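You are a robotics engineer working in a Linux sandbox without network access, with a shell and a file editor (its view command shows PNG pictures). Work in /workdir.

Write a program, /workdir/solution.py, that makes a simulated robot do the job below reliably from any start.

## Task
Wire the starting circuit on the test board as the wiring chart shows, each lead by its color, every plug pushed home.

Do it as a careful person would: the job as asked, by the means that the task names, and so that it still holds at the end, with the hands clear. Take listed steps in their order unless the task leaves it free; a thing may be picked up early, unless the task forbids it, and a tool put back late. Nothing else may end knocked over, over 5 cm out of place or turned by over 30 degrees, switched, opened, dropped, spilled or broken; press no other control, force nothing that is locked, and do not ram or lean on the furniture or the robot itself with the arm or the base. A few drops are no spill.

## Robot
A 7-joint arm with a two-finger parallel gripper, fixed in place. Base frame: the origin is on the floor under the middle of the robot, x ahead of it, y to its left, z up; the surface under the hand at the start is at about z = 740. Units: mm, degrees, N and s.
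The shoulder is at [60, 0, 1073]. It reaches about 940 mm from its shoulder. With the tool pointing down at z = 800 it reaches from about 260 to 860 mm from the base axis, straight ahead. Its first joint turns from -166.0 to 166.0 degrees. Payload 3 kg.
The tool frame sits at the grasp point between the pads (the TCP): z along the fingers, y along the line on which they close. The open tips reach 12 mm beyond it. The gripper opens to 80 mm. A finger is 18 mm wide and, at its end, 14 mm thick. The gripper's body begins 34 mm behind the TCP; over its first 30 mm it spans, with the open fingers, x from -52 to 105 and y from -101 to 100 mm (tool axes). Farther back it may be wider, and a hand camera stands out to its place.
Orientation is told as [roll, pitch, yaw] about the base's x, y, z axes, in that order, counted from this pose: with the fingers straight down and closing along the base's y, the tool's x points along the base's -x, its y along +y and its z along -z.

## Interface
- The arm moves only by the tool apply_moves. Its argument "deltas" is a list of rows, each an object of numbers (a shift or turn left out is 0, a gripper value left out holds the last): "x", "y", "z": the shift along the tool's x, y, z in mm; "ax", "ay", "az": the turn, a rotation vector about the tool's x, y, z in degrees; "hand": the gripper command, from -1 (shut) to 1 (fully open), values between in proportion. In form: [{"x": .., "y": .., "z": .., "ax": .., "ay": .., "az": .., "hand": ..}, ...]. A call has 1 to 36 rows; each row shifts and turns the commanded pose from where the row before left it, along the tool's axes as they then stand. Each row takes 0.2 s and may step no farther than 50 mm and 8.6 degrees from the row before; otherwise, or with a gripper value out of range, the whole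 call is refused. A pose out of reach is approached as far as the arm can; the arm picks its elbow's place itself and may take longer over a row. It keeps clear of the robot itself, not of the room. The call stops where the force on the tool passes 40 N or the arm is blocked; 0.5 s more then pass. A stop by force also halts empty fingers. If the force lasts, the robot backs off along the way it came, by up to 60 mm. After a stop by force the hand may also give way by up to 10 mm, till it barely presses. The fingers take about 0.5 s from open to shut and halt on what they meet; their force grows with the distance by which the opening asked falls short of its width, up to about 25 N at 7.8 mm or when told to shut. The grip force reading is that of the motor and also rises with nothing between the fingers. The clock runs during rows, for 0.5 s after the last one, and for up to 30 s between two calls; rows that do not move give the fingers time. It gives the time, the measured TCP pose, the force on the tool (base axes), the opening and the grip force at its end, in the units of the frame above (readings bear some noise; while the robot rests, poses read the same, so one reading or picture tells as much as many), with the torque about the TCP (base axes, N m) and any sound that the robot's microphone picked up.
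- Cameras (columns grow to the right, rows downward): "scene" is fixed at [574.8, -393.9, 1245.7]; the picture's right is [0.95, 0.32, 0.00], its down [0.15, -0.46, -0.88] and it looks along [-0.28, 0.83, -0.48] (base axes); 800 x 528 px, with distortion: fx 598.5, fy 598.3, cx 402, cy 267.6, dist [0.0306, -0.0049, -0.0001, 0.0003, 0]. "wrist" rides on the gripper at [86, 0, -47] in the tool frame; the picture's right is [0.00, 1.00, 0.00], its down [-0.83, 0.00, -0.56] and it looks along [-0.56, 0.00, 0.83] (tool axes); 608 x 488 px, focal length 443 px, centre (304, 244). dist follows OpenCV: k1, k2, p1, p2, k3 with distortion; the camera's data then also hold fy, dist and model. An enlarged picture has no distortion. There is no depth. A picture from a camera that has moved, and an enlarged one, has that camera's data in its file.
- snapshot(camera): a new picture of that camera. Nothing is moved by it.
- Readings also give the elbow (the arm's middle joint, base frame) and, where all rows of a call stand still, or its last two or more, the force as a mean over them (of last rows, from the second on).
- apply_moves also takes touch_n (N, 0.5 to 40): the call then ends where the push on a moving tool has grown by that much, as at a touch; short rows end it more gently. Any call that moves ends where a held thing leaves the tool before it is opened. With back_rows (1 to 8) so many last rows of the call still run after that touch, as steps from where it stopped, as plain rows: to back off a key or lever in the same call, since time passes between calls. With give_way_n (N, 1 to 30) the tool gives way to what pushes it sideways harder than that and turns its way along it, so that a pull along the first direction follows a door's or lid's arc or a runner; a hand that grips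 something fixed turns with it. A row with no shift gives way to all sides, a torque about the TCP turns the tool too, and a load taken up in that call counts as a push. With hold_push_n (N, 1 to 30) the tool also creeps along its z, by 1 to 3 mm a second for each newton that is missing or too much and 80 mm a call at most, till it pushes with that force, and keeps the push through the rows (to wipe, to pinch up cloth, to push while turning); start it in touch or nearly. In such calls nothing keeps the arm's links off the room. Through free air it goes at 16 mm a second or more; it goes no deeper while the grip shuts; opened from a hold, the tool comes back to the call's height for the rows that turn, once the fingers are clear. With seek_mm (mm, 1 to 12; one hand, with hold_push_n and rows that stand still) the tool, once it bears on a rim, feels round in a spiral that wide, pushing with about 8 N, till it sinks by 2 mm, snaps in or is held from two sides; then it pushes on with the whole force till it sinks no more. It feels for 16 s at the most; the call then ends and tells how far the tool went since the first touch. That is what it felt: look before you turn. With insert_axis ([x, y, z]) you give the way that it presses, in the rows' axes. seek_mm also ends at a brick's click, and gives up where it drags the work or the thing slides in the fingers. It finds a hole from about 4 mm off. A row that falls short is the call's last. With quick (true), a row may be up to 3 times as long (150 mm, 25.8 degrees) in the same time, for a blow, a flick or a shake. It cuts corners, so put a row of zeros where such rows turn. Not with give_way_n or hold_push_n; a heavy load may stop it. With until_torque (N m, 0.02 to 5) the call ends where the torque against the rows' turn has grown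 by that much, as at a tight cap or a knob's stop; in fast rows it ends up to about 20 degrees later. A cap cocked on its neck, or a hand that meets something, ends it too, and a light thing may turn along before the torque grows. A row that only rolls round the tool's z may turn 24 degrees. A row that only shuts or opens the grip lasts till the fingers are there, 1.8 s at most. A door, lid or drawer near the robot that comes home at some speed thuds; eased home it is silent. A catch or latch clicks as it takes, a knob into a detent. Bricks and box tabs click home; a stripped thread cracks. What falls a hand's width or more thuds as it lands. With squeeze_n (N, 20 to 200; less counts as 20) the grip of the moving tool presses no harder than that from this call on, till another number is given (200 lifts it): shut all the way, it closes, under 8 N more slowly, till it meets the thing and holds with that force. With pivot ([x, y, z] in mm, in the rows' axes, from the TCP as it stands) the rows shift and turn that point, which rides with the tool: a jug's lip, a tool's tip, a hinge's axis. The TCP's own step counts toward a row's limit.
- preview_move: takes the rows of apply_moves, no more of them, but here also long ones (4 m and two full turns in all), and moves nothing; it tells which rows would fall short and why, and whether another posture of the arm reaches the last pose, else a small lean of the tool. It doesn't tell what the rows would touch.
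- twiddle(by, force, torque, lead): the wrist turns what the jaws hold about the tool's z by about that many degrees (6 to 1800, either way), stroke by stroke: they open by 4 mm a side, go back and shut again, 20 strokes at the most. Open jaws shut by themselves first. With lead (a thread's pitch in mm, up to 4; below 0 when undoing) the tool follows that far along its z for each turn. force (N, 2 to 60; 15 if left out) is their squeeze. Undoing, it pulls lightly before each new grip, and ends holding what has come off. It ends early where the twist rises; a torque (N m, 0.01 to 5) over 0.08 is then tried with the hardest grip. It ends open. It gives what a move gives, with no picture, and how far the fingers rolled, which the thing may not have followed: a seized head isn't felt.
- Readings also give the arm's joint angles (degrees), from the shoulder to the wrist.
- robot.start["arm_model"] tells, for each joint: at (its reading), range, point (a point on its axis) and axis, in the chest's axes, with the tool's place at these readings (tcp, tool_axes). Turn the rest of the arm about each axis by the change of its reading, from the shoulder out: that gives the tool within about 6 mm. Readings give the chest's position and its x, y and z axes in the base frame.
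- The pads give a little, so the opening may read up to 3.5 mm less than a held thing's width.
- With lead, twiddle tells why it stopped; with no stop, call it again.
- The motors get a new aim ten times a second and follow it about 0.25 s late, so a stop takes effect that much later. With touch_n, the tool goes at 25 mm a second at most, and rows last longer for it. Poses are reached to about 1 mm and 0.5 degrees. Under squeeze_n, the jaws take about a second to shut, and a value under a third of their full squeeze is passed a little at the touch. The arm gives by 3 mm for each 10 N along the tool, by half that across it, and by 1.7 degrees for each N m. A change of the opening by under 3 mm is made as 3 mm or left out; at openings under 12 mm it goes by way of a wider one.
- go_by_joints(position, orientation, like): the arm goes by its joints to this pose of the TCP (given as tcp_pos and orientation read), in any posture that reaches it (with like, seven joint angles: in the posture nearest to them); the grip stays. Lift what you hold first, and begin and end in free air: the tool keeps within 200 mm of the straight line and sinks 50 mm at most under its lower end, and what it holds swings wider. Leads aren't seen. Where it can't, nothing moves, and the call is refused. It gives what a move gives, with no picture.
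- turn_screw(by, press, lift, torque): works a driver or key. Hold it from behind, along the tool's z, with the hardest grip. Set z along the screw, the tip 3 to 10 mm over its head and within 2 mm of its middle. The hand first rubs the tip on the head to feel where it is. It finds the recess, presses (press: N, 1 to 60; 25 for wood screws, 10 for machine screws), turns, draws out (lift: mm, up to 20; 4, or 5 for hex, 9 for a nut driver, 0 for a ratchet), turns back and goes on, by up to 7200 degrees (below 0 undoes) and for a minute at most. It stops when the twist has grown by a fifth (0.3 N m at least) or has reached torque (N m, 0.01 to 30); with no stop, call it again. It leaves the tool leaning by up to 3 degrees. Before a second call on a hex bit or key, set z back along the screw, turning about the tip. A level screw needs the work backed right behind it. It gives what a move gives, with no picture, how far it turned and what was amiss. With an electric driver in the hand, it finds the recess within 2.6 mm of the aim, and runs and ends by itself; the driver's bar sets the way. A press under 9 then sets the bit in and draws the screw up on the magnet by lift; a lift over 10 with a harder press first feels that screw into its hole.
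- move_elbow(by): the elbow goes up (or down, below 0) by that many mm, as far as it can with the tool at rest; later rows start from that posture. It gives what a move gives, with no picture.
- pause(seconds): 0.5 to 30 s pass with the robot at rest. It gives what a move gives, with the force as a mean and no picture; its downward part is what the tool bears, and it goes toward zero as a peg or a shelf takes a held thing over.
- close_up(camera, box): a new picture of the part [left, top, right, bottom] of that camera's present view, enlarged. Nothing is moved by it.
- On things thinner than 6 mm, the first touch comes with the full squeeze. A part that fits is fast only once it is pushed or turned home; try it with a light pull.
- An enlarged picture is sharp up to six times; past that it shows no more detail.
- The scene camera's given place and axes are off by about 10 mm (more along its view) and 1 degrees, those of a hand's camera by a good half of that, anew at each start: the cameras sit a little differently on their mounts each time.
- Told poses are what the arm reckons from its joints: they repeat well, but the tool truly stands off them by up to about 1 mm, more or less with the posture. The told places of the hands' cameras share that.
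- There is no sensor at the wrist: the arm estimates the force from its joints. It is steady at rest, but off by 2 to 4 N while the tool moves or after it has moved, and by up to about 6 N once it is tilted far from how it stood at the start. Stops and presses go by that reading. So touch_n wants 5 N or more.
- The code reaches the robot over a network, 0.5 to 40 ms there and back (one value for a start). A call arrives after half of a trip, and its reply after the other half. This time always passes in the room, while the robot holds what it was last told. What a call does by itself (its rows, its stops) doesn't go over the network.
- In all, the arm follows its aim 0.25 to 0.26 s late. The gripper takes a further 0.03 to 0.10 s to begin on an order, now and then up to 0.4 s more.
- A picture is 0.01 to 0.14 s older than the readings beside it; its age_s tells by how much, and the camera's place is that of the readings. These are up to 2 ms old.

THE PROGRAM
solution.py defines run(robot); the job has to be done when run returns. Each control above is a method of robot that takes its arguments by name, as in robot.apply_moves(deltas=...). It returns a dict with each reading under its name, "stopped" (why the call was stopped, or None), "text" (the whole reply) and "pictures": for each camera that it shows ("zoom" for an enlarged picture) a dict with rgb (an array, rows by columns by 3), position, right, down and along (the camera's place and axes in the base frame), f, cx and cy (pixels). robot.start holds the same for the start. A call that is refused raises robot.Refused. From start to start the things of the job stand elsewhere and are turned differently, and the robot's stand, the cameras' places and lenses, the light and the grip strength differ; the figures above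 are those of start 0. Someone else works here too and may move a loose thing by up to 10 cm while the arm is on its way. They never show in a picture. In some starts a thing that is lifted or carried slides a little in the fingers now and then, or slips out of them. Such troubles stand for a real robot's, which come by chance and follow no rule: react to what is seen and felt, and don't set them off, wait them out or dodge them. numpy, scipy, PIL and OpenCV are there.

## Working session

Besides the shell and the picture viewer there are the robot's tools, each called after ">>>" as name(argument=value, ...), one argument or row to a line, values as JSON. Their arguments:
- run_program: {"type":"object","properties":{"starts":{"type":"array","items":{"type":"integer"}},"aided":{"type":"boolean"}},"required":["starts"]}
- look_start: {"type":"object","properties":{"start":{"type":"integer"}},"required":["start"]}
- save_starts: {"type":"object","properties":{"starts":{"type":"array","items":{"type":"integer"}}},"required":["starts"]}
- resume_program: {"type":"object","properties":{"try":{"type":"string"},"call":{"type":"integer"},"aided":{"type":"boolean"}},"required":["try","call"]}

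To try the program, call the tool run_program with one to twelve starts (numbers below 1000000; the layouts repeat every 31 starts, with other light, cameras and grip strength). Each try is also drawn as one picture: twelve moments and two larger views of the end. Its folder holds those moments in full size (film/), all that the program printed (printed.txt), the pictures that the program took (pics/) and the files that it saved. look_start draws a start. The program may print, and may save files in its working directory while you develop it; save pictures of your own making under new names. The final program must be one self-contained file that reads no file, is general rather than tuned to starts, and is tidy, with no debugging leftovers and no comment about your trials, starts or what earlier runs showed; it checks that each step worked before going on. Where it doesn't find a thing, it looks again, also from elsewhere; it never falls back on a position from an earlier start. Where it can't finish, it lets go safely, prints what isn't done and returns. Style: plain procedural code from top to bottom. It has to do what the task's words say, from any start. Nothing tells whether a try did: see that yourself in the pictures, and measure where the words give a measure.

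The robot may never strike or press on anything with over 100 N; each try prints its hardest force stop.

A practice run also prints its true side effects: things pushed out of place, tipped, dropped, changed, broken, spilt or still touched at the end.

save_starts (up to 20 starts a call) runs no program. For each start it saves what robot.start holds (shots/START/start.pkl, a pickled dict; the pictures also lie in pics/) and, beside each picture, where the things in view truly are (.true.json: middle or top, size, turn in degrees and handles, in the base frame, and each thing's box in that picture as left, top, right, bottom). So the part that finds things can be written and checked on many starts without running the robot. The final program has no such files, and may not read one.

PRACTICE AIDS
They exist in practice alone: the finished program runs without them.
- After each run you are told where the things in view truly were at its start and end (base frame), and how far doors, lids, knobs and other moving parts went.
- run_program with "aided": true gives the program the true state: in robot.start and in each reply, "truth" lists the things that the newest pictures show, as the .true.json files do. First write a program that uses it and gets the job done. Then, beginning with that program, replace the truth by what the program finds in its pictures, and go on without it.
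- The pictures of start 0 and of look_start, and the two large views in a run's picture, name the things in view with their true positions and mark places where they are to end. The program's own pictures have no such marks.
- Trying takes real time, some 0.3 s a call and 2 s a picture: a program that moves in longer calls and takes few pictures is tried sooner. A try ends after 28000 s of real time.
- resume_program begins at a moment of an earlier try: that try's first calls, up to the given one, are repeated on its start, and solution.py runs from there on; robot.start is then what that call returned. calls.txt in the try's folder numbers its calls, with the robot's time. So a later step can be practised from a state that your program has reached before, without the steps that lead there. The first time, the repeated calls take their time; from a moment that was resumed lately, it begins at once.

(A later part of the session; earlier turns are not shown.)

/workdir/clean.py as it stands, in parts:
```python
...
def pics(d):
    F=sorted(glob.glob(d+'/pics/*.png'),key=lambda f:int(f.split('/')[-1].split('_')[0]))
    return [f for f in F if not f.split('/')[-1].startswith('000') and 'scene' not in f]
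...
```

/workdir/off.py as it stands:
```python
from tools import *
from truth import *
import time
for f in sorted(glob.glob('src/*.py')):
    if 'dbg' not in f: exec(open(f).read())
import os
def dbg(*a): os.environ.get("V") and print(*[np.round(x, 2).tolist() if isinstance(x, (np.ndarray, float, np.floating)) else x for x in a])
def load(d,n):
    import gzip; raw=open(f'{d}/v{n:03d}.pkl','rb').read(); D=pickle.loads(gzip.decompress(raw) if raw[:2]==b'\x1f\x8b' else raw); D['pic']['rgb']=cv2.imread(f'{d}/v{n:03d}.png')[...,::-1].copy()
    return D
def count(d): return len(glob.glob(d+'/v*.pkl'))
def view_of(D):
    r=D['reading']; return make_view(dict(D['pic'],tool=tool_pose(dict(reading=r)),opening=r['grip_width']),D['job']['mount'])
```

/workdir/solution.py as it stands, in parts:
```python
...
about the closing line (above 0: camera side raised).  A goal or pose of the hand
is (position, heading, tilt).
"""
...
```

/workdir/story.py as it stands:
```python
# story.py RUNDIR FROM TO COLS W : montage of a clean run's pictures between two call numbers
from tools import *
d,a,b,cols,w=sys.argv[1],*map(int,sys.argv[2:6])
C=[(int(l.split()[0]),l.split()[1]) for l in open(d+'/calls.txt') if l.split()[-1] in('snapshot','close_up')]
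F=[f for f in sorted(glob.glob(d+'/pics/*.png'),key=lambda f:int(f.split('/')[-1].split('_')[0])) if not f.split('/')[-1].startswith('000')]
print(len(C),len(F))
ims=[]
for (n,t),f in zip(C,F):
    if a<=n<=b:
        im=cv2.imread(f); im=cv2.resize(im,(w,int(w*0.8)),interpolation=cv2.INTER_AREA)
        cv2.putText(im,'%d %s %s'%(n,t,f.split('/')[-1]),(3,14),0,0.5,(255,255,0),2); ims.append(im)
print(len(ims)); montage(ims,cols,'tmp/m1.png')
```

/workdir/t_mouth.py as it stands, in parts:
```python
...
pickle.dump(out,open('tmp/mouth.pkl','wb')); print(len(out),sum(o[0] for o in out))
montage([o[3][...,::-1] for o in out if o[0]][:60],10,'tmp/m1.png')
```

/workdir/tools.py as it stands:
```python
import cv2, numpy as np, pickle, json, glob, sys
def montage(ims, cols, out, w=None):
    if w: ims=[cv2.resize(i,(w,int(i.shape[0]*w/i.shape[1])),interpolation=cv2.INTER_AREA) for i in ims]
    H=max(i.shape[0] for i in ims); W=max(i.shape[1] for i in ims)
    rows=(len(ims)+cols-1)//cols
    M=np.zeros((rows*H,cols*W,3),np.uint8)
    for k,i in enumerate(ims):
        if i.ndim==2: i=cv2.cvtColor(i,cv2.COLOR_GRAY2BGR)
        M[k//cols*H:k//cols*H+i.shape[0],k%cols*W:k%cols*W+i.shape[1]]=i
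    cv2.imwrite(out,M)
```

>>> run_program(
  starts=[172,173,174,175,176,177,178,179,180,181,182,183],
)

```text
start 172: the program ran to its end; ended at 1011 s after 672 calls; force stops 0; side effects: none; picture: runs/098_start172/film.png
truly, at the start (base frame, mm): red jumper lead middle [446.0, -140.0, 743.0]; red bullet plug middle [379.0, -31.0, 746.0], turned -138.0 degrees; red bullet plug middle [346.0, -61.0, 746.0], turned -138.0 degrees; white jumper lead middle [69.0, -638.0, 743.0]; white bullet plug middle [9.0, -525.0, 746.0], turned -142.0 degrees; white bullet plug middle [-25.0, -552.0, 746.0], turned -142.0 degrees; yellow jumper lead middle [562.0, -255.0, 743.0]; yellow bullet plug middle [505.0, -141.0, 746.0], turned -144.0 degrees; yellow bullet plug middle [470.0, -167.0, 746.0], turned -144.0 degrees; green jumper lead middle [543.0, -14.0, 743.0]; green bullet plug middle [431.0, 48.0, 746.0], turned -109.0 degrees; green bullet plug middle [417.0, 6.0, 746.0], turned -109.0 degrees; black jumper lead middle [165.0, -472.0, 743.0]; black bullet plug middle [61.0, -394.0, 746.0], turned -106.0 degrees; black bullet plug middle [48.0, -436.0, 746.0], turned -106.0 degrees; wiring chart middle [476.0, -616.0, 873.0], turned -138.0 degrees
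truly, at the end (base frame, mm): red jumper lead middle [334.0, -254.0, 872.0]; red bullet plug middle [433.0, -283.0, 813.0], turned -135.0 degrees; red bullet plug middle [381.0, -207.0, 791.0], turned 65.0 degrees; white jumper lead middle [280.0, -283.0, 807.0]; white bullet plug middle [223.0, -366.0, 791.0], turned -116.0 degrees; white bullet plug middle [351.0, -237.0, 791.0], turned 179.0 degrees; yellow jumper lead middle [221.0, -299.0, 801.0]; yellow bullet plug middle [193.0, -395.0, 791.0], turned -105.0 degrees; yellow bullet plug middle [302.0, -286.0, 791.0], turned 130.0 degrees; green jumper lead middle [249.0, -332.0, 801.0]; green bullet plug middle [272.0, -316.0, 791.0], turned -125.0 degrees; green bullet plug middle [313.0, -403.0, 797.0], turned 35.0 degrees; black jumper lead middle [301.0, -335.0, 844.0]; black bullet plug middle [403.0, -313.0, 813.0], turned -30.0 degrees; black bullet plug middle [283.0, -433.0, 797.0], turned 34.0 degrees; wiring chart middle [476.0, -616.0, 873.0], turned -138.0 degrees
All five leads are wired and every plug is home.

start 173: the program ran to its end; ended at 1030 s after 707 calls; force stops 0; side effects: none; picture: runs/098_start173/film.png
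truly, at the start (base frame, mm): red jumper lead middle [296.0, 602.0, 743.0]; red bullet plug middle [194.0, 525.0, 746.0], turned -45.0 degrees; red bullet plug middle [227.0, 495.0, 746.0], turned -43.0 degrees; white jumper lead middle [710.0, 122.0, 743.0]; white bullet plug middle [602.0, 56.0, 746.0], turned -48.0 degrees; white bullet plug middle [631.0, 23.0, 746.0], turned -48.0 degrees; yellow jumper lead middle [281.0, 423.0, 743.0]; yellow bullet plug middle [193.0, 331.0, 746.0], turned -34.0 degrees; yellow bullet plug middle [223.0, 311.0, 746.0], turned -36.0 degrees; green jumper lead middle [164.0, 573.0, 743.0]; green bullet plug middle [39.0, 547.0, 746.0], turned -68.0 degrees; green bullet plug middle [56.0, 506.0, 746.0], turned -68.0 degrees; black jumper lead middle [565.0, 110.0, 743.0]; black bullet plug middle [501.0, -3.0, 746.0], turned -7.0 degrees; black bullet plug middle [545.0, -9.0, 746.0], turned -7.0 degrees; wiring chart middle [616.0, 483.0, 873.0], turned -35.0 degrees
truly, at the end (base frame, mm): red jumper lead middle [348.0, 305.0, 886.0]; red bullet plug middle [389.0, 397.0, 813.0], turned -79.0 degrees; red bullet plug middle [313.0, 346.0, 791.0], turned 154.0 degrees; white jumper lead middle [387.0, 234.0, 799.0]; white bullet plug middle [472.0, 187.0, 791.0], turned -25.0 degrees; white bullet plug middle [343.0, 316.0, 791.0], turned -91.0 degrees; yellow jumper lead middle [405.0, 201.0, 804.0]; yellow bullet plug middle [501.0, 158.0, 791.0], turned -20.0 degrees; yellow bullet plug middle [392.0, 267.0, 790.0], turned -140.0 degrees; green jumper lead middle [456.0, 205.0, 803.0]; green bullet plug middle [422.0, 237.0, 791.0], turned -32.0 degrees; green bullet plug middle [509.0, 277.0, 797.0], turned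 120.0 degrees; black jumper lead middle [439.0, 273.0, 831.0]; black bullet plug middle [419.0, 368.0, 813.0], turned -74.0 degrees; black bullet plug middle [539.0, 248.0, 797.0], turned 126.0 degrees; wiring chart middle [616.0, 483.0, 873.0], turned -35.0 degrees
All five leads are wired and every plug is home.

start 174: the program ran to its end; ended at 1127 s after 789 calls; force stops 0; side effects: none; picture: runs/098_start174/film.png
truly, at the start (base frame, mm): red jumper lead middle [220.0, 648.0, 743.0]; red bullet plug middle [144.0, 545.0, 746.0], turned -26.0 degrees; red bullet plug middle [184.0, 525.0, 746.0], turned -26.0 degrees; white jumper lead middle [759.0, 99.0, 743.0]; white bullet plug middle [643.0, 45.0, 746.0], turned -55.0 degrees; white bullet plug middle [668.0, 9.0, 746.0], turned -55.0 degrees; yellow jumper lead middle [321.0, 559.0, 743.0]; yellow bullet plug middle [227.0, 512.0, 746.0], turned -60.0 degrees; green jumper lead middle [125.0, 741.0, 743.0]; green bullet plug middle [71.0, 625.0, 746.0], turned -15.0 degrees; green bullet plug middle [113.0, 614.0, 746.0], turned -15.0 degrees; black jumper lead middle [543.0, 145.0, 743.0]; black bullet plug middle [433.0, 81.0, 746.0], turned -50.0 degrees; black bullet plug middle [462.0, 47.0, 746.0], turned -50.0 degrees; wiring chart middle [525.0, 577.0, 873.0], turned -42.0 degrees
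truly, at the end (base frame, mm): red jumper lead middle [319.0, 336.0, 877.0]; red bullet plug middle [354.0, 433.0, 813.0], turned -65.0 degrees; red bullet plug middle [278.0, 381.0, 791.0], turned 154.0 degrees; white jumper lead middle [363.0, 293.0, 811.0]; white bullet plug middle [436.0, 223.0, 790.0], turned -20.0 degrees; white bullet plug middle [308.0, 352.0, 791.0], turned -90.0 degrees; yellow jumper lead middle [442.0, 234.0, 825.0]; yellow bullet plug middle [466.0, 193.0, 791.0], turned -20.0 degrees; yellow bullet plug middle [357.0, 302.0, 791.0], turned -49.0 degrees; green jumper lead middle [404.0, 244.0, 815.0]; green bullet plug middle [474.0, 313.0, 797.0], turned 164.0 degrees; green bullet plug middle [387.0, 272.0, 791.0], turned -124.0 degrees; black jumper lead middle [404.0, 302.0, 852.0]; black bullet plug middle [383.0, 403.0, 813.0], turned 65.0 degrees; black bullet plug middle [503.0, 283.0, 797.0], turned 125.0 degrees; wiring chart middle [525.0, 577.0, 873.0], turned -42.0 degrees
All five leads are wired and every plug is home.

start 175: the program ran to its end; ended at 1206 s after 810 calls; force stops 0; side effects: none; picture: runs/098_start175/film.png
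truly, at the start (base frame, mm): red jumper lead middle [130.0, 653.0, 744.0]; red bullet plug middle [7.0, 623.0, 746.0], turned -66.0 degrees; red bullet plug middle [23.0, 580.0, 746.0], turned -65.0 degrees; white jumper lead middle [710.0, 288.0, 743.0]; white bullet plug middle [586.0, 256.0, 746.0], turned -65.0 degrees; white bullet plug middle [605.0, 216.0, 746.0], turned -65.0 degrees; yellow jumper lead middle [132.0, 681.0, 743.0]; yellow bullet plug middle [74.0, 567.0, 746.0], turned -19.0 degrees; yellow bullet plug middle [115.0, 554.0, 746.0], turned -18.0 degrees; green jumper lead middle [84.0, 772.0, 743.0]; green bullet plug middle [-38.0, 737.0, 746.0], turned -65.0 degrees; green bullet plug middle [-19.0, 697.0, 746.0], turned -64.0 degrees; black jumper lead middle [417.0, 277.0, 743.0]; black bullet plug middle [298.0, 227.0, 746.0], turned -37.0 degrees; black bullet plug middle [334.0, 201.0, 746.0], turned -37.0 degrees
truly, at the end (base frame, mm): red jumper lead middle [260.0, 472.0, 849.0]; red bullet plug middle [283.0, 574.0, 813.0], turned -44.0 degrees; red bullet plug middle [207.0, 523.0, 791.0], turned 155.0 degrees; white jumper lead middle [357.0, 485.0, 822.0]; white bullet plug middle [237.0, 493.0, 791.0], turned 0.0 degrees; white bullet plug middle [366.0, 364.0, 791.0], turned -18.0 degrees; yellow jumper lead middle [386.0, 442.0, 835.0]; yellow bullet plug middle [287.0, 444.0, 791.0], turned -44.0 degrees; yellow bullet plug middle [395.0, 334.0, 791.0], turned -12.0 degrees; green jumper lead middle [352.0, 379.0, 808.0]; green bullet plug middle [316.0, 414.0, 791.0], turned -35.0 degrees; green bullet plug middle [403.0, 454.0, 797.0], turned 165.0 degrees; black jumper lead middle [402.0, 465.0, 828.0]; black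 bullet plug middle [433.0, 424.0, 797.0], turned 125.0 degrees; black bullet plug middle [313.0, 544.0, 813.0], turned -30.0 degrees; wiring chart middle [575.0, 691.0, 873.0], turned -47.0 degrees
All five leads are wired and every plug is home.

start 176: the program ran to its end; ended at 1049 s after 735 calls; force stops 0; side effects: none; picture: runs/098_start176/film.png
truly, at the start (base frame, mm): red jumper lead middle [241.0, 600.0, 743.0]; red bullet plug middle [125.0, 546.0, 746.0], turned -55.0 degrees; red bullet plug middle [150.0, 510.0, 746.0], turned -55.0 degrees; white jumper lead middle [725.0, 107.0, 743.0]; white bullet plug middle [603.0, 68.0, 746.0], turned -62.0 degrees; white bullet plug middle [624.0, 29.0, 746.0], turned -62.0 degrees; yellow jumper lead middle [207.0, 449.0, 743.0]; yellow bullet plug middle [152.0, 334.0, 746.0], turned -16.0 degrees; yellow bullet plug middle [194.0, 322.0, 746.0], turned -16.0 degrees; green jumper lead middle [59.0, 590.0, 743.0]; green bullet plug middle [-7.0, 480.0, 746.0], turned -21.0 degrees; green bullet plug middle [35.0, 465.0, 746.0], turned -21.0 degrees; black jumper lead middle [488.0, 143.0, 743.0]; black bullet plug middle [386.0, 66.0, 746.0], turned -15.0 degrees; black bullet plug middle [429.0, 55.0, 746.0], turned -15.0 degrees
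truly, at the end (base frame, mm): red jumper lead middle [328.0, 331.0, 848.0]; red bullet plug middle [354.0, 433.0, 813.0], turned -55.0 degrees; red bullet plug middle [278.0, 381.0, 791.0], turned 155.0 degrees; white jumper lead middle [361.0, 290.0, 807.0]; white bullet plug middle [436.0, 223.0, 791.0], turned -25.0 degrees; white bullet plug middle [308.0, 351.0, 791.0], turned -90.0 degrees; yellow jumper lead middle [371.0, 221.0, 801.0]; yellow bullet plug middle [466.0, 193.0, 791.0], turned -15.0 degrees; yellow bullet plug middle [357.0, 302.0, 791.0], turned -140.0 degrees; green jumper lead middle [407.0, 247.0, 798.0]; green bullet plug middle [387.0, 272.0, 790.0], turned -57.0 degrees; green bullet plug middle [474.0, 313.0, 797.0], turned 125.0 degrees; black jumper lead middle [405.0, 317.0, 828.0]; black bullet plug middle [503.0, 283.0, 797.0], turned 125.0 degrees; black bullet plug middle [383.0, 403.0, 812.0], turned -30.0 degrees; wiring chart middle [594.0, 545.0, 873.0], turned -36.0 degrees
All five leads are wired and every plug is home.

start 177: the program ran to its end; ended at 996 s after 640 calls; force stops 0; side effects: none; picture: runs/098_start177/film.png
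truly, at the start (base frame, mm): red jumper lead middle [113.0, 519.0, 743.0]; red bullet plug middle [27.0, 425.0, 746.0], turned -32.0 degrees; red bullet plug middle [64.0, 401.0, 746.0], turned -32.0 degrees; white jumper lead middle [766.0, 116.0, 743.0]; white bullet plug middle [638.0, 112.0, 746.0], turned -78.0 degrees; white bullet plug middle [647.0, 69.0, 746.0], turned -78.0 degrees; yellow jumper lead middle [264.0, 597.0, 743.0]; yellow bullet plug middle [170.0, 511.0, 746.0], turned -38.0 degrees; yellow bullet plug middle [205.0, 484.0, 746.0], turned -38.0 degrees; green jumper lead middle [85.0, 647.0, 743.0]; green bullet plug middle [-8.0, 559.0, 746.0], turned -37.0 degrees; green bullet plug middle [28.0, 533.0, 746.0], turned -37.0 degrees; black jumper lead middle [546.0, 196.0, 743.0]; black bullet plug middle [460.0, 102.0, 746.0], turned -33.0 degrees; black bullet plug middle [497.0, 79.0, 746.0], turned -33.0 degrees; wiring chart middle [628.0, 543.0, 873.0], turned -36.0 degrees
truly, at the end (base frame, mm): red jumper lead middle [288.0, 370.0, 871.0]; red bullet plug middle [318.0, 468.0, 813.0], turned -55.0 degrees; red bullet plug middle [243.0, 416.0, 791.0], turned 154.0 degrees; white jumper lead middle [311.0, 296.0, 800.0]; white bullet plug middle [272.0, 387.0, 790.0], turned 90.0 degrees; white bullet plug middle [401.0, 258.0, 791.0], turned -26.0 degrees; yellow jumper lead middle [381.0, 283.0, 908.0]; yellow bullet plug middle [322.0, 337.0, 791.0], turned -50.0 degrees; yellow bullet plug middle [431.0, 228.0, 791.0], turned -103.0 degrees; green jumper lead middle [382.0, 274.0, 815.0]; green bullet plug middle [351.0, 308.0, 791.0], turned -36.0 degrees; green bullet plug middle [438.0, 348.0, 797.0], turned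 159.0 degrees; black jumper lead middle [368.0, 337.0, 848.0]; black bullet plug middle [348.0, 438.0, 813.0], turned 60.0 degrees; black bullet plug middle [468.0, 318.0, 797.0], turned 124.0 degrees; wiring chart middle [628.0, 543.0, 873.0], turned -36.0 degrees
All five leads are wired and every plug is home.

start 178: the program ran to its end; ended at 1594 s after 1035 calls; force stops 0; side effects: none; picture: runs/098_start178/film.png
truly, at the start (base frame, mm): red jumper lead middle [251.0, 503.0, 743.0]; red bullet plug middle [142.0, 466.0, 746.0], turned -81.0 degrees; red bullet plug middle [149.0, 423.0, 746.0], turned -81.0 degrees; white jumper lead middle [818.0, 154.0, 743.0]; white bullet plug middle [728.0, 64.0, 746.0], turned -35.0 degrees; white bullet plug middle [764.0, 39.0, 746.0], turned -35.0 degrees; yellow jumper lead middle [339.0, 518.0, 743.0]; yellow bullet plug middle [245.0, 431.0, 746.0], turned -38.0 degrees; yellow bullet plug middle [280.0, 404.0, 746.0], turned -38.0 degrees; green jumper lead middle [143.0, 606.0, 743.0]; green bullet plug middle [54.0, 514.0, 746.0], turned -34.0 degrees; green bullet plug middle [90.0, 490.0, 746.0], turned -34.0 degrees; black jumper lead middle [597.0, 136.0, 743.0]; black bullet plug middle [471.0, 126.0, 746.0], turned -59.0 degrees; black bullet plug middle [494.0, 88.0, 746.0], turned -59.0 degrees
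truly, at the end (base frame, mm): red jumper lead middle [347.0, 454.0, 847.0]; red bullet plug middle [424.0, 433.0, 813.0], turned 0.0 degrees; red bullet plug middle [349.0, 381.0, 791.0], turned 155.0 degrees; white jumper lead middle [391.0, 255.0, 831.0]; white bullet plug middle [378.0, 351.0, 790.0], turned -83.0 degrees; white bullet plug middle [507.0, 223.0, 791.0], turned -17.0 degrees; yellow jumper lead middle [525.0, 299.0, 812.0]; yellow bullet plug middle [428.0, 302.0, 791.0], turned -42.0 degrees; yellow bullet plug middle [537.0, 193.0, 791.0], turned -22.0 degrees; green jumper lead middle [492.0, 225.0, 817.0]; green bullet plug middle [545.0, 312.0, 797.0], turned -9.0 degrees; green bullet plug middle [457.0, 272.0, 791.0], turned 145.0 degrees; black jumper lead middle [471.0, 310.0, 842.0]; black bullet plug middle [574.0, 283.0, 797.0], turned -115.0 degrees; black bullet plug middle [454.0, 403.0, 813.0], turned 180.0 degrees; wiring chart middle [676.0, 456.0, 873.0], turned -47.0 degrees
All five leads are wired and every plug is home.

start 179: the program ran to its end; ended at 1033 s after 692 calls; force stops 0; side effects: none; picture: runs/098_start179/film.png
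truly, at the start (base frame, mm): red jumper lead middle [147.0, 574.0, 743.0]; red bullet plug middle [40.0, 504.0, 746.0], turned -47.0 degrees; red bullet plug middle [71.0, 472.0, 746.0], turned -47.0 degrees; white jumper lead middle [612.0, 179.0, 743.0]; white bullet plug middle [529.0, 83.0, 746.0], turned -31.0 degrees; white bullet plug middle [566.0, 60.0, 746.0], turned -31.0 degrees; yellow jumper lead middle [220.0, 471.0, 743.0]; yellow bullet plug middle [158.0, 380.0, 746.0], turned -49.0 degrees; yellow bullet plug middle [187.0, 347.0, 746.0], turned -49.0 degrees; green jumper lead middle [130.0, 653.0, 743.0]; green bullet plug middle [8.0, 616.0, 746.0], turned -63.0 degrees; green bullet plug middle [28.0, 576.0, 746.0], turned -63.0 degrees; black jumper lead middle [509.0, 204.0, 743.0]; black bullet plug middle [389.0, 160.0, 746.0], turned -60.0 degrees; black bullet plug middle [412.0, 122.0, 746.0], turned -60.0 degrees; wiring chart middle [634.0, 539.0, 873.0], turned -61.0 degrees
truly, at the end (base frame, mm): red jumper lead middle [326.0, 404.0, 867.0]; red bullet plug middle [353.0, 503.0, 813.0], turned -46.0 degrees; red bullet plug middle [278.0, 452.0, 791.0], turned 154.0 degrees; white jumper lead middle [351.0, 333.0, 797.0]; white bullet plug middle [436.0, 293.0, 791.0], turned -25.0 degrees; white bullet plug middle [308.0, 422.0, 791.0], turned -89.0 degrees; yellow jumper lead middle [351.0, 302.0, 844.0]; yellow bullet plug middle [357.0, 373.0, 790.0], turned -50.0 degrees; yellow bullet plug middle [466.0, 264.0, 791.0], turned -25.0 degrees; green jumper lead middle [413.0, 311.0, 808.0]; green bullet plug middle [387.0, 343.0, 791.0], turned -35.0 degrees; green bullet plug middle [474.0, 383.0, 797.0], turned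 154.0 degrees; black jumper lead middle [403.0, 369.0, 853.0]; black bullet plug middle [383.0, 474.0, 813.0], turned 60.0 degrees; black bullet plug middle [503.0, 354.0, 797.0], turned 159.0 degrees; wiring chart middle [634.0, 539.0, 873.0], turned -61.0 degrees
All five leads are wired and every plug is home.

start 180: the program ran to its end; ended at 1306 s after 994 calls; force stops 0; side effects: none; picture: runs/098_start180/film.png
truly, at the start (base frame, mm): red jumper lead middle [207.0, 564.0, 743.0]; red bullet plug middle [106.0, 485.0, 746.0], turned -42.0 degrees; red bullet plug middle [139.0, 455.0, 746.0], turned -42.0 degrees; white jumper lead middle [521.0, 98.0, 743.0]; white bullet plug middle [398.0, 56.0, 746.0], turned -49.0 degrees; white bullet plug middle [426.0, 23.0, 746.0], turned -49.0 degrees; yellow jumper lead middle [222.0, 413.0, 743.0]; yellow bullet plug middle [130.0, 335.0, 746.0], turned -53.0 degrees; yellow bullet plug middle [157.0, 300.0, 746.0], turned -53.0 degrees; green jumper lead middle [83.0, 496.0, 743.0]; green bullet plug middle [73.0, 419.0, 746.0], turned -54.0 degrees; green bullet plug middle [99.0, 383.0, 746.0], turned -54.0 degrees; black jumper lead middle [645.0, 216.0, 743.0]; black bullet plug middle [574.0, 153.0, 746.0], turned -26.0 degrees; black bullet plug middle [614.0, 133.0, 746.0], turned -26.0 degrees; wiring chart middle [664.0, 456.0, 873.0], turned -60.0 degrees
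truly, at the end (base frame, mm): red jumper lead middle [326.0, 340.0, 824.0]; red bullet plug middle [278.0, 381.0, 791.0], turned -115.0 degrees; red bullet plug middle [354.0, 433.0, 813.0], turned -48.0 degrees; white jumper lead middle [343.0, 259.0, 801.0]; white bullet plug middle [436.0, 223.0, 791.0], turned -25.0 degrees; white bullet plug middle [308.0, 351.0, 791.0], turned -90.0 degrees; yellow jumper lead middle [373.0, 258.0, 819.0]; yellow bullet plug middle [466.0, 193.0, 791.0], turned -24.0 degrees; yellow bullet plug middle [357.0, 302.0, 791.0], turned -147.0 degrees; green jumper lead middle [427.0, 226.0, 812.0]; green bullet plug middle [387.0, 272.0, 791.0], turned 143.0 degrees; green bullet plug middle [474.0, 313.0, 797.0], turned 100.0 degrees; black jumper lead middle [449.0, 312.0, 839.0]; black bullet plug middle [383.0, 403.0, 813.0], turned 60.0 degrees; black bullet plug middle [503.0, 283.0, 797.0], turned 150.0 degrees; wiring chart middle [664.0, 456.0, 873.0], turned -60.0 degrees
All five leads are wired and every plug is home.

start 181: the program ran to its end; ended at 925 s after 604 calls; force stops 0; side effects: none; picture: runs/098_start181/film.png
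truly, at the start (base frame, mm): red jumper lead middle [166.0, 466.0, 743.0]; red bullet plug middle [70.0, 382.0, 746.0], turned -39.0 degrees; red bullet plug middle [105.0, 355.0, 746.0], turned -39.0 degrees; white jumper lead middle [563.0, 84.0, 743.0]; white bullet plug middle [475.0, -9.0, 746.0], turned -33.0 degrees; white bullet plug middle [512.0, -33.0, 746.0], turned -34.0 degrees; yellow jumper lead middle [227.0, 419.0, 748.0]; yellow bullet plug middle [156.0, 314.0, 746.0], turned -21.0 degrees; yellow bullet plug middle [197.0, 299.0, 746.0], turned -21.0 degrees; green jumper lead middle [26.0, 654.0, 743.0]; green bullet plug middle [-12.0, 532.0, 746.0], turned -7.0 degrees; green bullet plug middle [32.0, 527.0, 746.0], turned -7.0 degrees; black jumper lead middle [578.0, 149.0, 744.0]; black bullet plug middle [459.0, 102.0, 746.0], turned -59.0 degrees; black bullet plug middle [482.0, 65.0, 746.0], turned -59.0 degrees; wiring chart middle [625.0, 432.0, 873.0], turned -52.0 degrees
truly, at the end (base frame, mm): red jumper lead middle [330.0, 332.0, 837.0]; red bullet plug middle [354.0, 433.0, 813.0], turned -21.0 degrees; red bullet plug middle [278.0, 381.0, 791.0], turned 154.0 degrees; white jumper lead middle [395.0, 293.0, 826.0]; white bullet plug middle [308.0, 351.0, 791.0], turned 0.0 degrees; white bullet plug middle [436.0, 223.0, 791.0], turned -25.0 degrees; yellow jumper lead middle [361.0, 225.0, 798.0]; yellow bullet plug middle [466.0, 193.0, 791.0], turned 23.0 degrees; yellow bullet plug middle [357.0, 302.0, 790.0], turned -140.0 degrees; green jumper lead middle [406.0, 266.0, 806.0]; green bullet plug middle [387.0, 272.0, 791.0], turned -37.0 degrees; green bullet plug middle [474.0, 313.0, 797.0], turned 75.0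 degrees; black jumper lead middle [400.0, 317.0, 847.0]; black bullet plug middle [383.0, 403.0, 813.0], turned -5.0 degrees; black bullet plug middle [503.0, 283.0, 797.0], turned 70.0 degrees; wiring chart middle [625.0, 432.0, 873.0], turned -52.0 degrees
All five leads are wired and every plug is home.

start 182: the program ran to its end; ended at 1089 s after 744 calls; force stops 0; side effects: none; picture: runs/098_start182/film.png
truly, at the start (base frame, mm): red jumper lead middle [185.0, 621.0, 743.0]; red bullet plug middle [74.0, 558.0, 746.0], turned -51.0 degrees; red bullet plug middle [100.0, 525.0, 746.0], turned -50.0 degrees; white jumper lead middle [556.0, 190.0, 743.0]; white bullet plug middle [509.0, 71.0, 746.0], turned -11.0 degrees; white bullet plug middle [552.0, 62.0, 746.0], turned -11.0 degrees; yellow jumper lead middle [220.0, 568.0, 744.0]; yellow bullet plug middle [130.0, 479.0, 746.0], turned -36.0 degrees; yellow bullet plug middle [159.0, 456.0, 746.0], turned -37.0 degrees; green jumper lead middle [150.0, 658.0, 744.0]; green bullet plug middle [21.0, 653.0, 746.0], turned -79.0 degrees; green bullet plug middle [33.0, 612.0, 746.0], turned -75.0 degrees; black jumper lead middle [521.0, 199.0, 745.0]; black bullet plug middle [393.0, 184.0, 746.0], turned -70.0 degrees; black bullet plug middle [408.0, 142.0, 746.0], turned -70.0 degrees
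truly, at the end (base frame, mm): red jumper lead middle [276.0, 460.0, 820.0]; red bullet plug middle [278.0, 452.0, 790.0], turned -29.0 degrees; red bullet plug middle [353.0, 503.0, 813.0], turned -99.0 degrees; white jumper lead middle [332.0, 324.0, 816.0]; white bullet plug middle [436.0, 293.0, 791.0], turned -24.0 degrees; white bullet plug middle [308.0, 422.0, 790.0], turned 180.0 degrees; yellow jumper lead middle [416.0, 347.0, 806.0]; yellow bullet plug middle [466.0, 264.0, 791.0], turned -20.0 degrees; yellow bullet plug middle [357.0, 373.0, 791.0], turned -50.0 degrees; green jumper lead middle [422.0, 300.0, 821.0]; green bullet plug middle [474.0, 383.0, 797.0], turned -32.0 degrees; green bullet plug middle [387.0, 343.0, 791.0], turned 144.0 degrees; black jumper lead middle [407.0, 406.0, 824.0]; black bullet plug middle [503.0, 354.0, 797.0], turned -40.0 degrees; black bullet plug middle [383.0, 474.0, 813.0], turned 75.0 degrees; wiring chart middle [508.0, 618.0, 873.0], turned -50.0 degrees
All five leads are wired and every plug is home.

start 183: the program ran to its end; ended at 1197 s after 780 calls; force stops 0; side effects: none; picture: runs/098_start183/film.png
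truly, at the start (base frame, mm): red jumper lead middle [197.0, 497.0, 743.0]; red bullet plug middle [125.0, 395.0, 746.0], turned -31.0 degrees; red bullet plug middle [163.0, 373.0, 746.0], turned -31.0 degrees; white jumper lead middle [762.0, 227.0, 743.0]; white bullet plug middle [665.0, 145.0, 746.0], turned -40.0 degrees; white bullet plug middle [699.0, 117.0, 746.0], turned -40.0 degrees; yellow jumper lead middle [335.0, 564.0, 743.0]; yellow bullet plug middle [230.0, 492.0, 746.0], turned -45.0 degrees; yellow bullet plug middle [261.0, 460.0, 746.0], turned -45.0 degrees; green jumper lead middle [122.0, 707.0, 743.0]; green bullet plug middle [83.0, 585.0, 746.0], turned -8.0 degrees; green bullet plug middle [127.0, 579.0, 746.0], turned -8.0 degrees; black jumper lead middle [550.0, 159.0, 743.0]; black bullet plug middle [422.0, 172.0, 746.0], turned -73.0 degrees; black bullet plug middle [435.0, 130.0, 746.0], turned -73.0 degrees
truly, at the end (base frame, mm): red jumper lead middle [297.0, 466.0, 848.0]; red bullet plug middle [389.0, 468.0, 813.0], turned 34.0 degrees; red bullet plug middle [313.0, 416.0, 791.0], turned 154.0 degrees; white jumper lead middle [379.0, 292.0, 809.0]; white bullet plug middle [343.0, 387.0, 791.0], turned -1.0 degrees; white bullet plug middle [472.0, 258.0, 791.0], turned -116.0 degrees; yellow jumper lead middle [502.0, 336.0, 831.0]; yellow bullet plug middle [393.0, 337.0, 791.0], turned -49.0 degrees; yellow bullet plug middle [501.0, 228.0, 791.0], turned -16.0 degrees; green jumper lead middle [435.0, 280.0, 808.0]; green bullet plug middle [509.0, 348.0, 797.0], turned 126.0 degrees; green bullet plug middle [422.0, 307.0, 791.0], turned -34.0 degrees; black jumper lead middle [489.0, 342.0, 844.0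]; black bullet plug middle [418.0, 438.0, 813.0], turned 45.0 degrees; black bullet plug middle [539.0, 318.0, 797.0], turned 125.0 degrees; wiring chart middle [570.0, 627.0, 873.0], turned -35.0 degrees
All five leads are wired and every plug is home.
```

```bash
cd /workdir; cmp solution.py runs/098_start183/solution.py && echo "same file as tried"; python - <<'E'
from clean import *
from tools import montage
ims=[]
for s in range(172,184):
    d=f'runs/098_start{s}'; F=pics(d)
    W=[f for i,f in enumerate(F[:-4]) if 'wrist' in f and all('zoom' in g for g in F[i+1:i+4])]
    views=W[-5:]
    # the last round's view that looks most squarely at the board from the robot's side
    f=max(views,key=lambda f:(lambda p:np.dot(p['along'][:2],p['position'][:2])/np.linalg.norm(p['position'][:2]))(json.load(open(f[:-4]+'.json'))))
    im=cv2.resize(cv2.imread(f)[::-1,::-1],(500,401),interpolation=cv2.INTER_AREA); cv2.putText(im,str(s),(5,22),0,0.7,(255,255,0),2); ims.append(im)
montage(ims,4,'tmp/m1.png')
E
```

```text
same file as tried
```

View /workdir/tmp/m1.png

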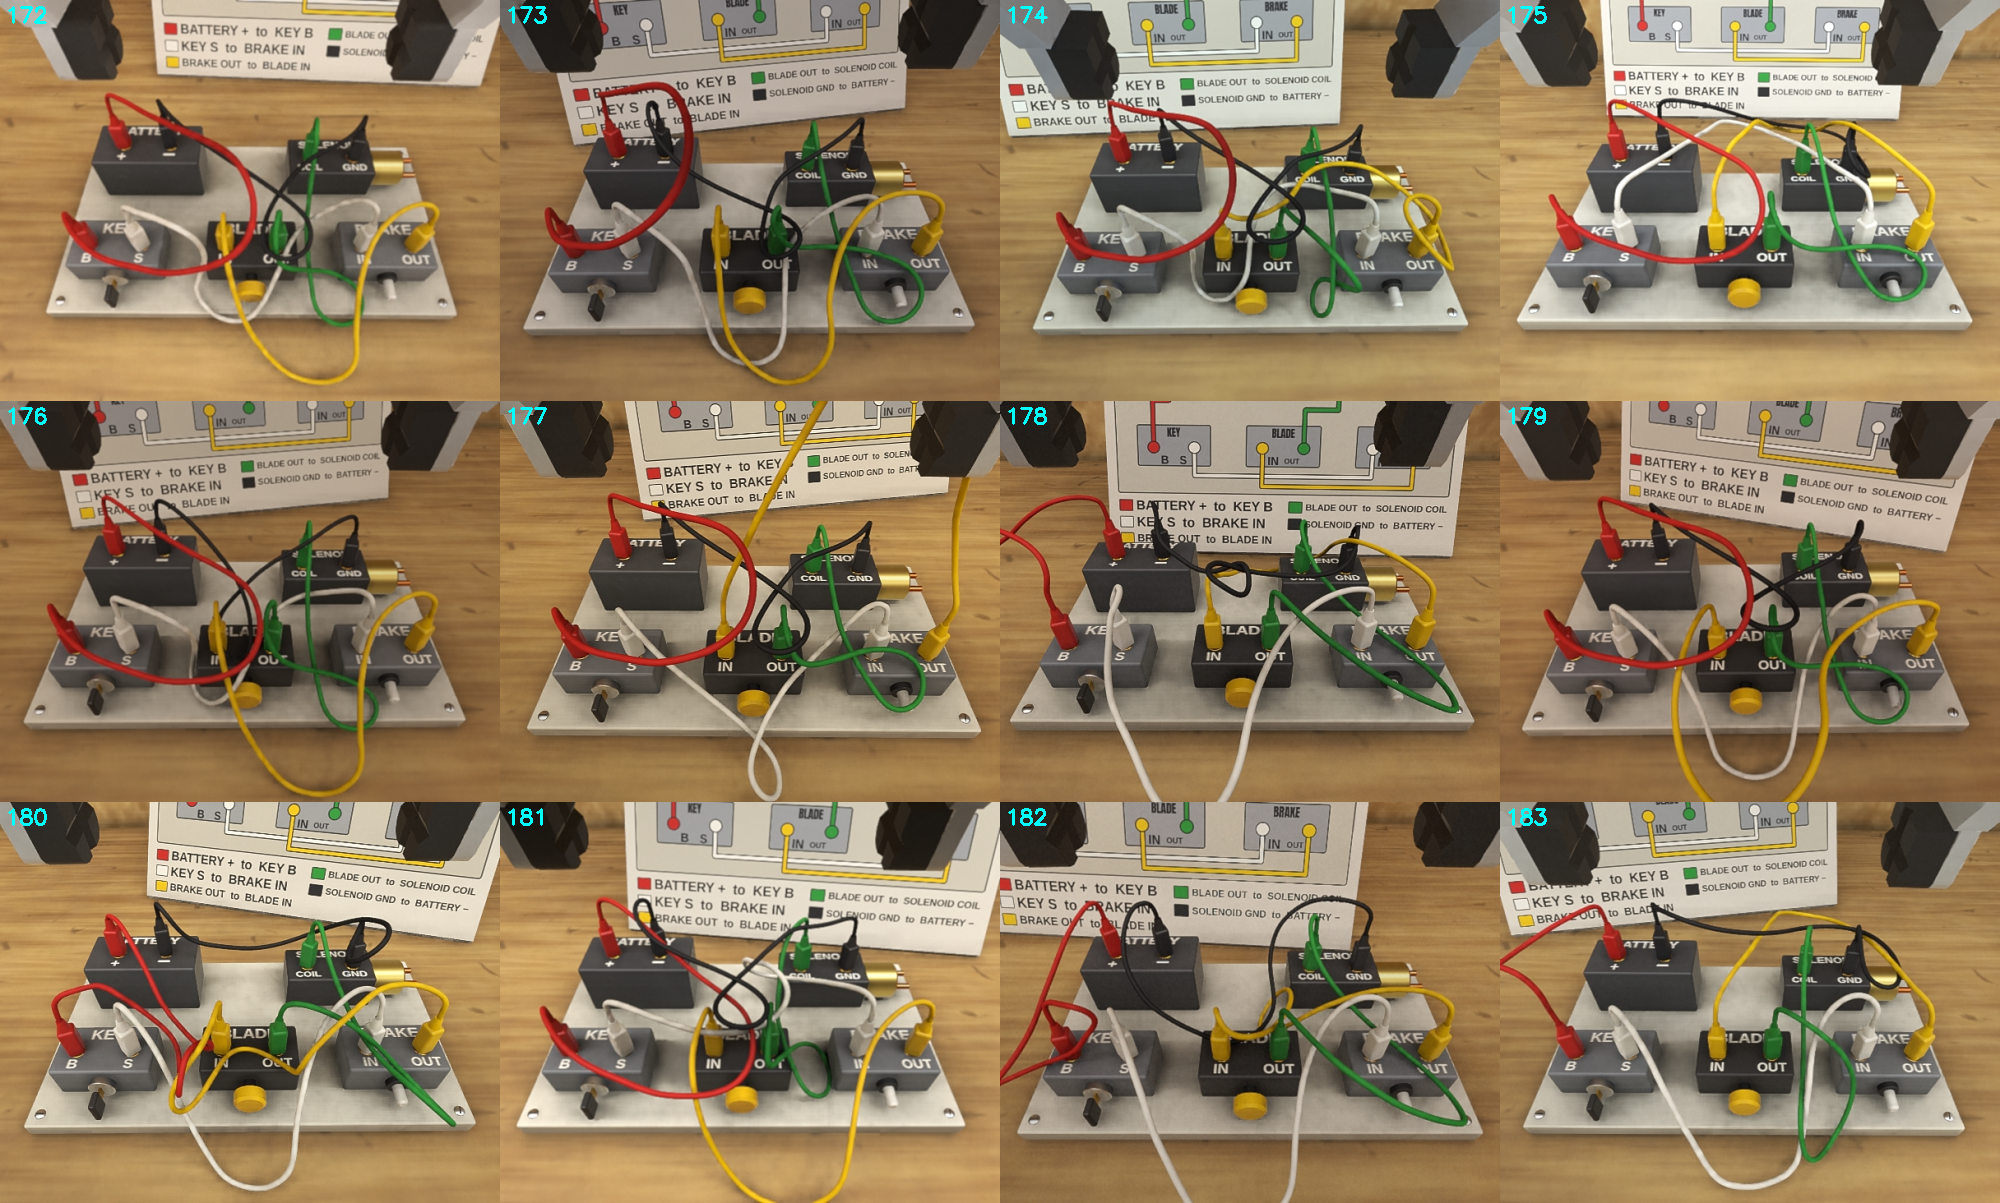

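```bash
cd /workdir && grep -n "#" solution.py | cut -c1-170; grep -n -i -E "\btrial|\brun [0-9]|start [0-9]|debug|TODO|truth|aided|pickle|open\(|sleep" solution.py; python -m py_compile solution.py && echo compiles; sed -n '/^def mouth_shows/,/^def fit_standing/p;/^def reseat/,/^def press_heading/p' solution.py
```

```text
21:# The board: socket mouths, in the order of wiring, and solid parts as (u0, u1, v0, v1, top).
36:# The chart's face: its width, and (v, z) of its foot and top in its own frame.
39:# The leads' colours as the chart prints them: the logs of red, green and blue over those of its grey boxes.
43:BODY, PIN = 26.0, 14.0  # lengths of a plug's body and pin
45:LANE = 255.0  # how far from the first socket a lead's free plug is laid
46:HANG = 440.0  # height of the TCP over the bench at which a lead hangs clear
47:TETHER = 275.0  # how far a plug may go from the other one once that is seated
49:LEAN = 49.0  # tilt at which a plug is taken for plugging in
50:PLUGGING = (0, LEAN)  # a grip is the hand's turn from the pin's heading, and its tilt
51:MOVING = [(turn + skew, tilt)  # grips for laying a lead elsewhere
54:GRIP_BACK, GRIP_RISE = 6.0, 9.5  # for plugging in, the TCP lies so far behind the body's middle and above it
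55:CLUTTER = 15.0  # area of cables beside a plug from which on the fingers might pinch one
56:HOVER = 40.0  # height of a plug's body over its socket before it is put in
57:CRUISE = 245.0  # height of the TCP over the bench at which the empty hand travels
63:# ---------------------------------------------------------------- geometry and pictures
171:# ---------------------------------------------------------------- finding the board
220:# ---------------------------------------------------------------- the arm and its clearance
332:# ---------------------------------------------------------------- moving
502:# ---------------------------------------------------------------- measuring the board
644:# ---------------------------------------------------------------- seeing the plugs
646:# The map of the bench is a grid in the board frame; the stations are the places that the camera looks at.
842:# ---------------------------------------------------------------- seeing the plug in the hand
844:# A hold tells where the root of the pin would be from the TCP if the plug sat straight (along the plug, across it
845:# and toward the camera), and by how much the plug has pitched, pin toward the camera, about the pads' middle.
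894:# ---------------------------------------------------------------- planning
1129:# ---------------------------------------------------------------- taking and laying down
1270:# ---------------------------------------------------------------- plugging in
1272:IN_HAND = [244, 278, 404, 438]  # the part of the wrist picture that shows a held plug
1357:            # The fingers centre a plug, so the sideways offset that all holds share is the camera's.
1457:    # The cable falls away from the hand, and is out of the way in front of the board.
1541:# ---------------------------------------------------------------- checking the board
1610:# Shapes that a cable may have, counted from a socket's mouth: passing by on the side of +x, or leaving a plug that way.
1691:            # A plug that is pinched together with a cable would spring from the fingers once it is out.
1734:# ---------------------------------------------------------------- the job
1741:        "heard": "", "popped": False,  # sounds since the last push began; whether a plug was heard to come out
1742:        "mount": np.zeros(6),  # correction to the wrist camera's place
1743:        "offsets": [],  # how far off the fingers' middle each held plug was seen
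1745:        "top": np.zeros(MAP.shape[:2], bool),  # cells of the map where the bench top has been seen
1746:        "loose": {colour: [] for colour in COLOURS},  # plugs on the bench
1747:        "seated": {},  # filled sockets, each with the hand's heading there
1748:        "balked": [], "failed": [],  # headings and lanes that did not work, each with its socket
1749:        "pinched": [],  # headings at which the fingers did not close flat on a seated plug, each with its socket
1750:        "missed": [], "tried": [], "lane": None,  # for the lead at hand: missed grips, spots used, and its lane
1768:        todo = [colour for colour in job["circuit"] if empty_sockets(job, colour) and failures[colour] < 3]
1769:        if todo and not job["popped"]:
1770:            colour, doubtful = min(todo, key=failures.get), None
compiles
def mouth_shows(view, image, foot):
    """Whether a socket's hole and the grey band inside its brass ring show, which a plug that is home hides."""
    outward = np.array([toward(bearing(view["eye"] - foot) + turn) for turn in range(-50, 51, 10)])
    steps = edge_steps(view, image, foot + np.multiply.outer(np.arange(1.5, 4.1, 0.5), outward), outward, 0.35)
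    red, _, blue = edge_steps(view, image, foot + 4.1 * outward, -outward, 0.9).T
    return np.minimum(np.linalg.norm(steps, axis=2), 0.6).mean() > 0.3 and np.median(red - blue) > 0.5


def fit_standing(job, socket, views):
def reseat(job, socket, home):
    """Pulls out a plug that stands on a cable, clears the socket and pushes the plug in again, till it gets home.

    A loop of the plug's own cable comes down with it however it is raked, but swings aside if the plug is turned.
    """
    solids = fixed_solids(job, without=socket)
    turns = [turn for turn in (80, -80, 160, -160) if abs(swing_of(*home) + turn - 45) < 180
             and min(room_at(job, solids, home[0], home[1] + turn, 0.0, 12)) > 2]
    for turn in [0] + turns:
        seat = (home[0], home[1] + turn, 0.0)
        out = (shift(job, PIN * UP, step=0.8) and shift(job, 25 * UP, step=4, touch_n=14)
               and move(job, raised(seat, PIN + 25), step=10, touch_n=14))
        if not holding(job):
            break
        if out:
            rake(job, socket, seat, solids)
        snapped = push_home(job, socket, seat if out else home, 0.0)
        if snapped and tool_pose(job)[0][2] < home[0][2] + 1.1:
            return True
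    return False


def press_heading(job, socket, yaw, views):
```

```bash
cd /workdir && python - <<'E'
import re
for s in range(172,184):
    L=[l.split() for l in open(f'runs/098_start{s}/calls.txt')]
    k=''.join({'apply_moves':'m','pause':'p','snapshot':'S','close_up':'Z','move_elbow':'E','go_by_joints':'J'}[l[-1]] for l in L)
    hold=[m.start()+2 for m in re.finditer(r'pZ(?!Z)',k)]
    full=len(re.findall(r'pZm+pZ(?!Z)',k)); views=len(re.findall(r'SZZZ',k))
    print(s,'arrivals over a socket',len(hold)-full,'with both looks',full,'check views',views,'end',L[-1][1])
E
python story.py runs/098_start178 60 2000 10 200 >/dev/null; python - <<'E'
from clean import *
from tools import montage
d='runs/098_start178'
C=[(int(l.split()[0]),l.split()[1]) for l in open(d+'/calls.txt') if l.split()[-1] in('snapshot','close_up')]
F=[f for f in sorted(glob.glob(d+'/pics/*.png'),key=lambda f:int(f.split('/')[-1].split('_')[0])) if not f.split('/')[-1].startswith('000')]
ims=[]
for i,((n,t),f) in enumerate(zip(C,F)):
    if n<60 or ('zoom' in f and 'zoom' in F[i-1]): continue
    if 'zoom' in f and i+2<len(F) and 'zoom' in F[i+1] and 'zoom' in F[i+2]: continue
    im=cv2.resize(cv2.imread(f),(190,152),interpolation=cv2.INTER_AREA); cv2.putText(im,'%d %s'%(n,t),(3,12),0,0.45,(255,255,0),1); ims.append(im)
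print(len(ims)); montage(ims,10,'tmp/m1.png')
E
```

```text
172 arrivals over a socket 10 with both looks 10 check views 5 end 1011.3
173 arrivals over a socket 10 with both looks 10 check views 10 end 1030.4
174 arrivals over a socket 10 with both looks 10 check views 10 end 1126.6
175 arrivals over a socket 10 with both looks 10 check views 10 end 1205.8
176 arrivals over a socket 10 with both looks 10 check views 10 end 1049.3
177 arrivals over a socket 10 with both looks 10 check views 5 end 996.2
178 arrivals over a socket 13 with both looks 13 check views 10 end 1593.7
179 arrivals over a socket 10 with both looks 10 check views 5 end 1033.4
180 arrivals over a socket 10 with both looks 10 check views 20 end 1305.8
181 arrivals over a socket 10 with both looks 10 check views 5 end 924.8
182 arrivals over a socket 10 with both looks 10 check views 10 end 1089.1
183 arrivals over a socket 11 with both looks 11 check views 5 end 1196.9
81
```

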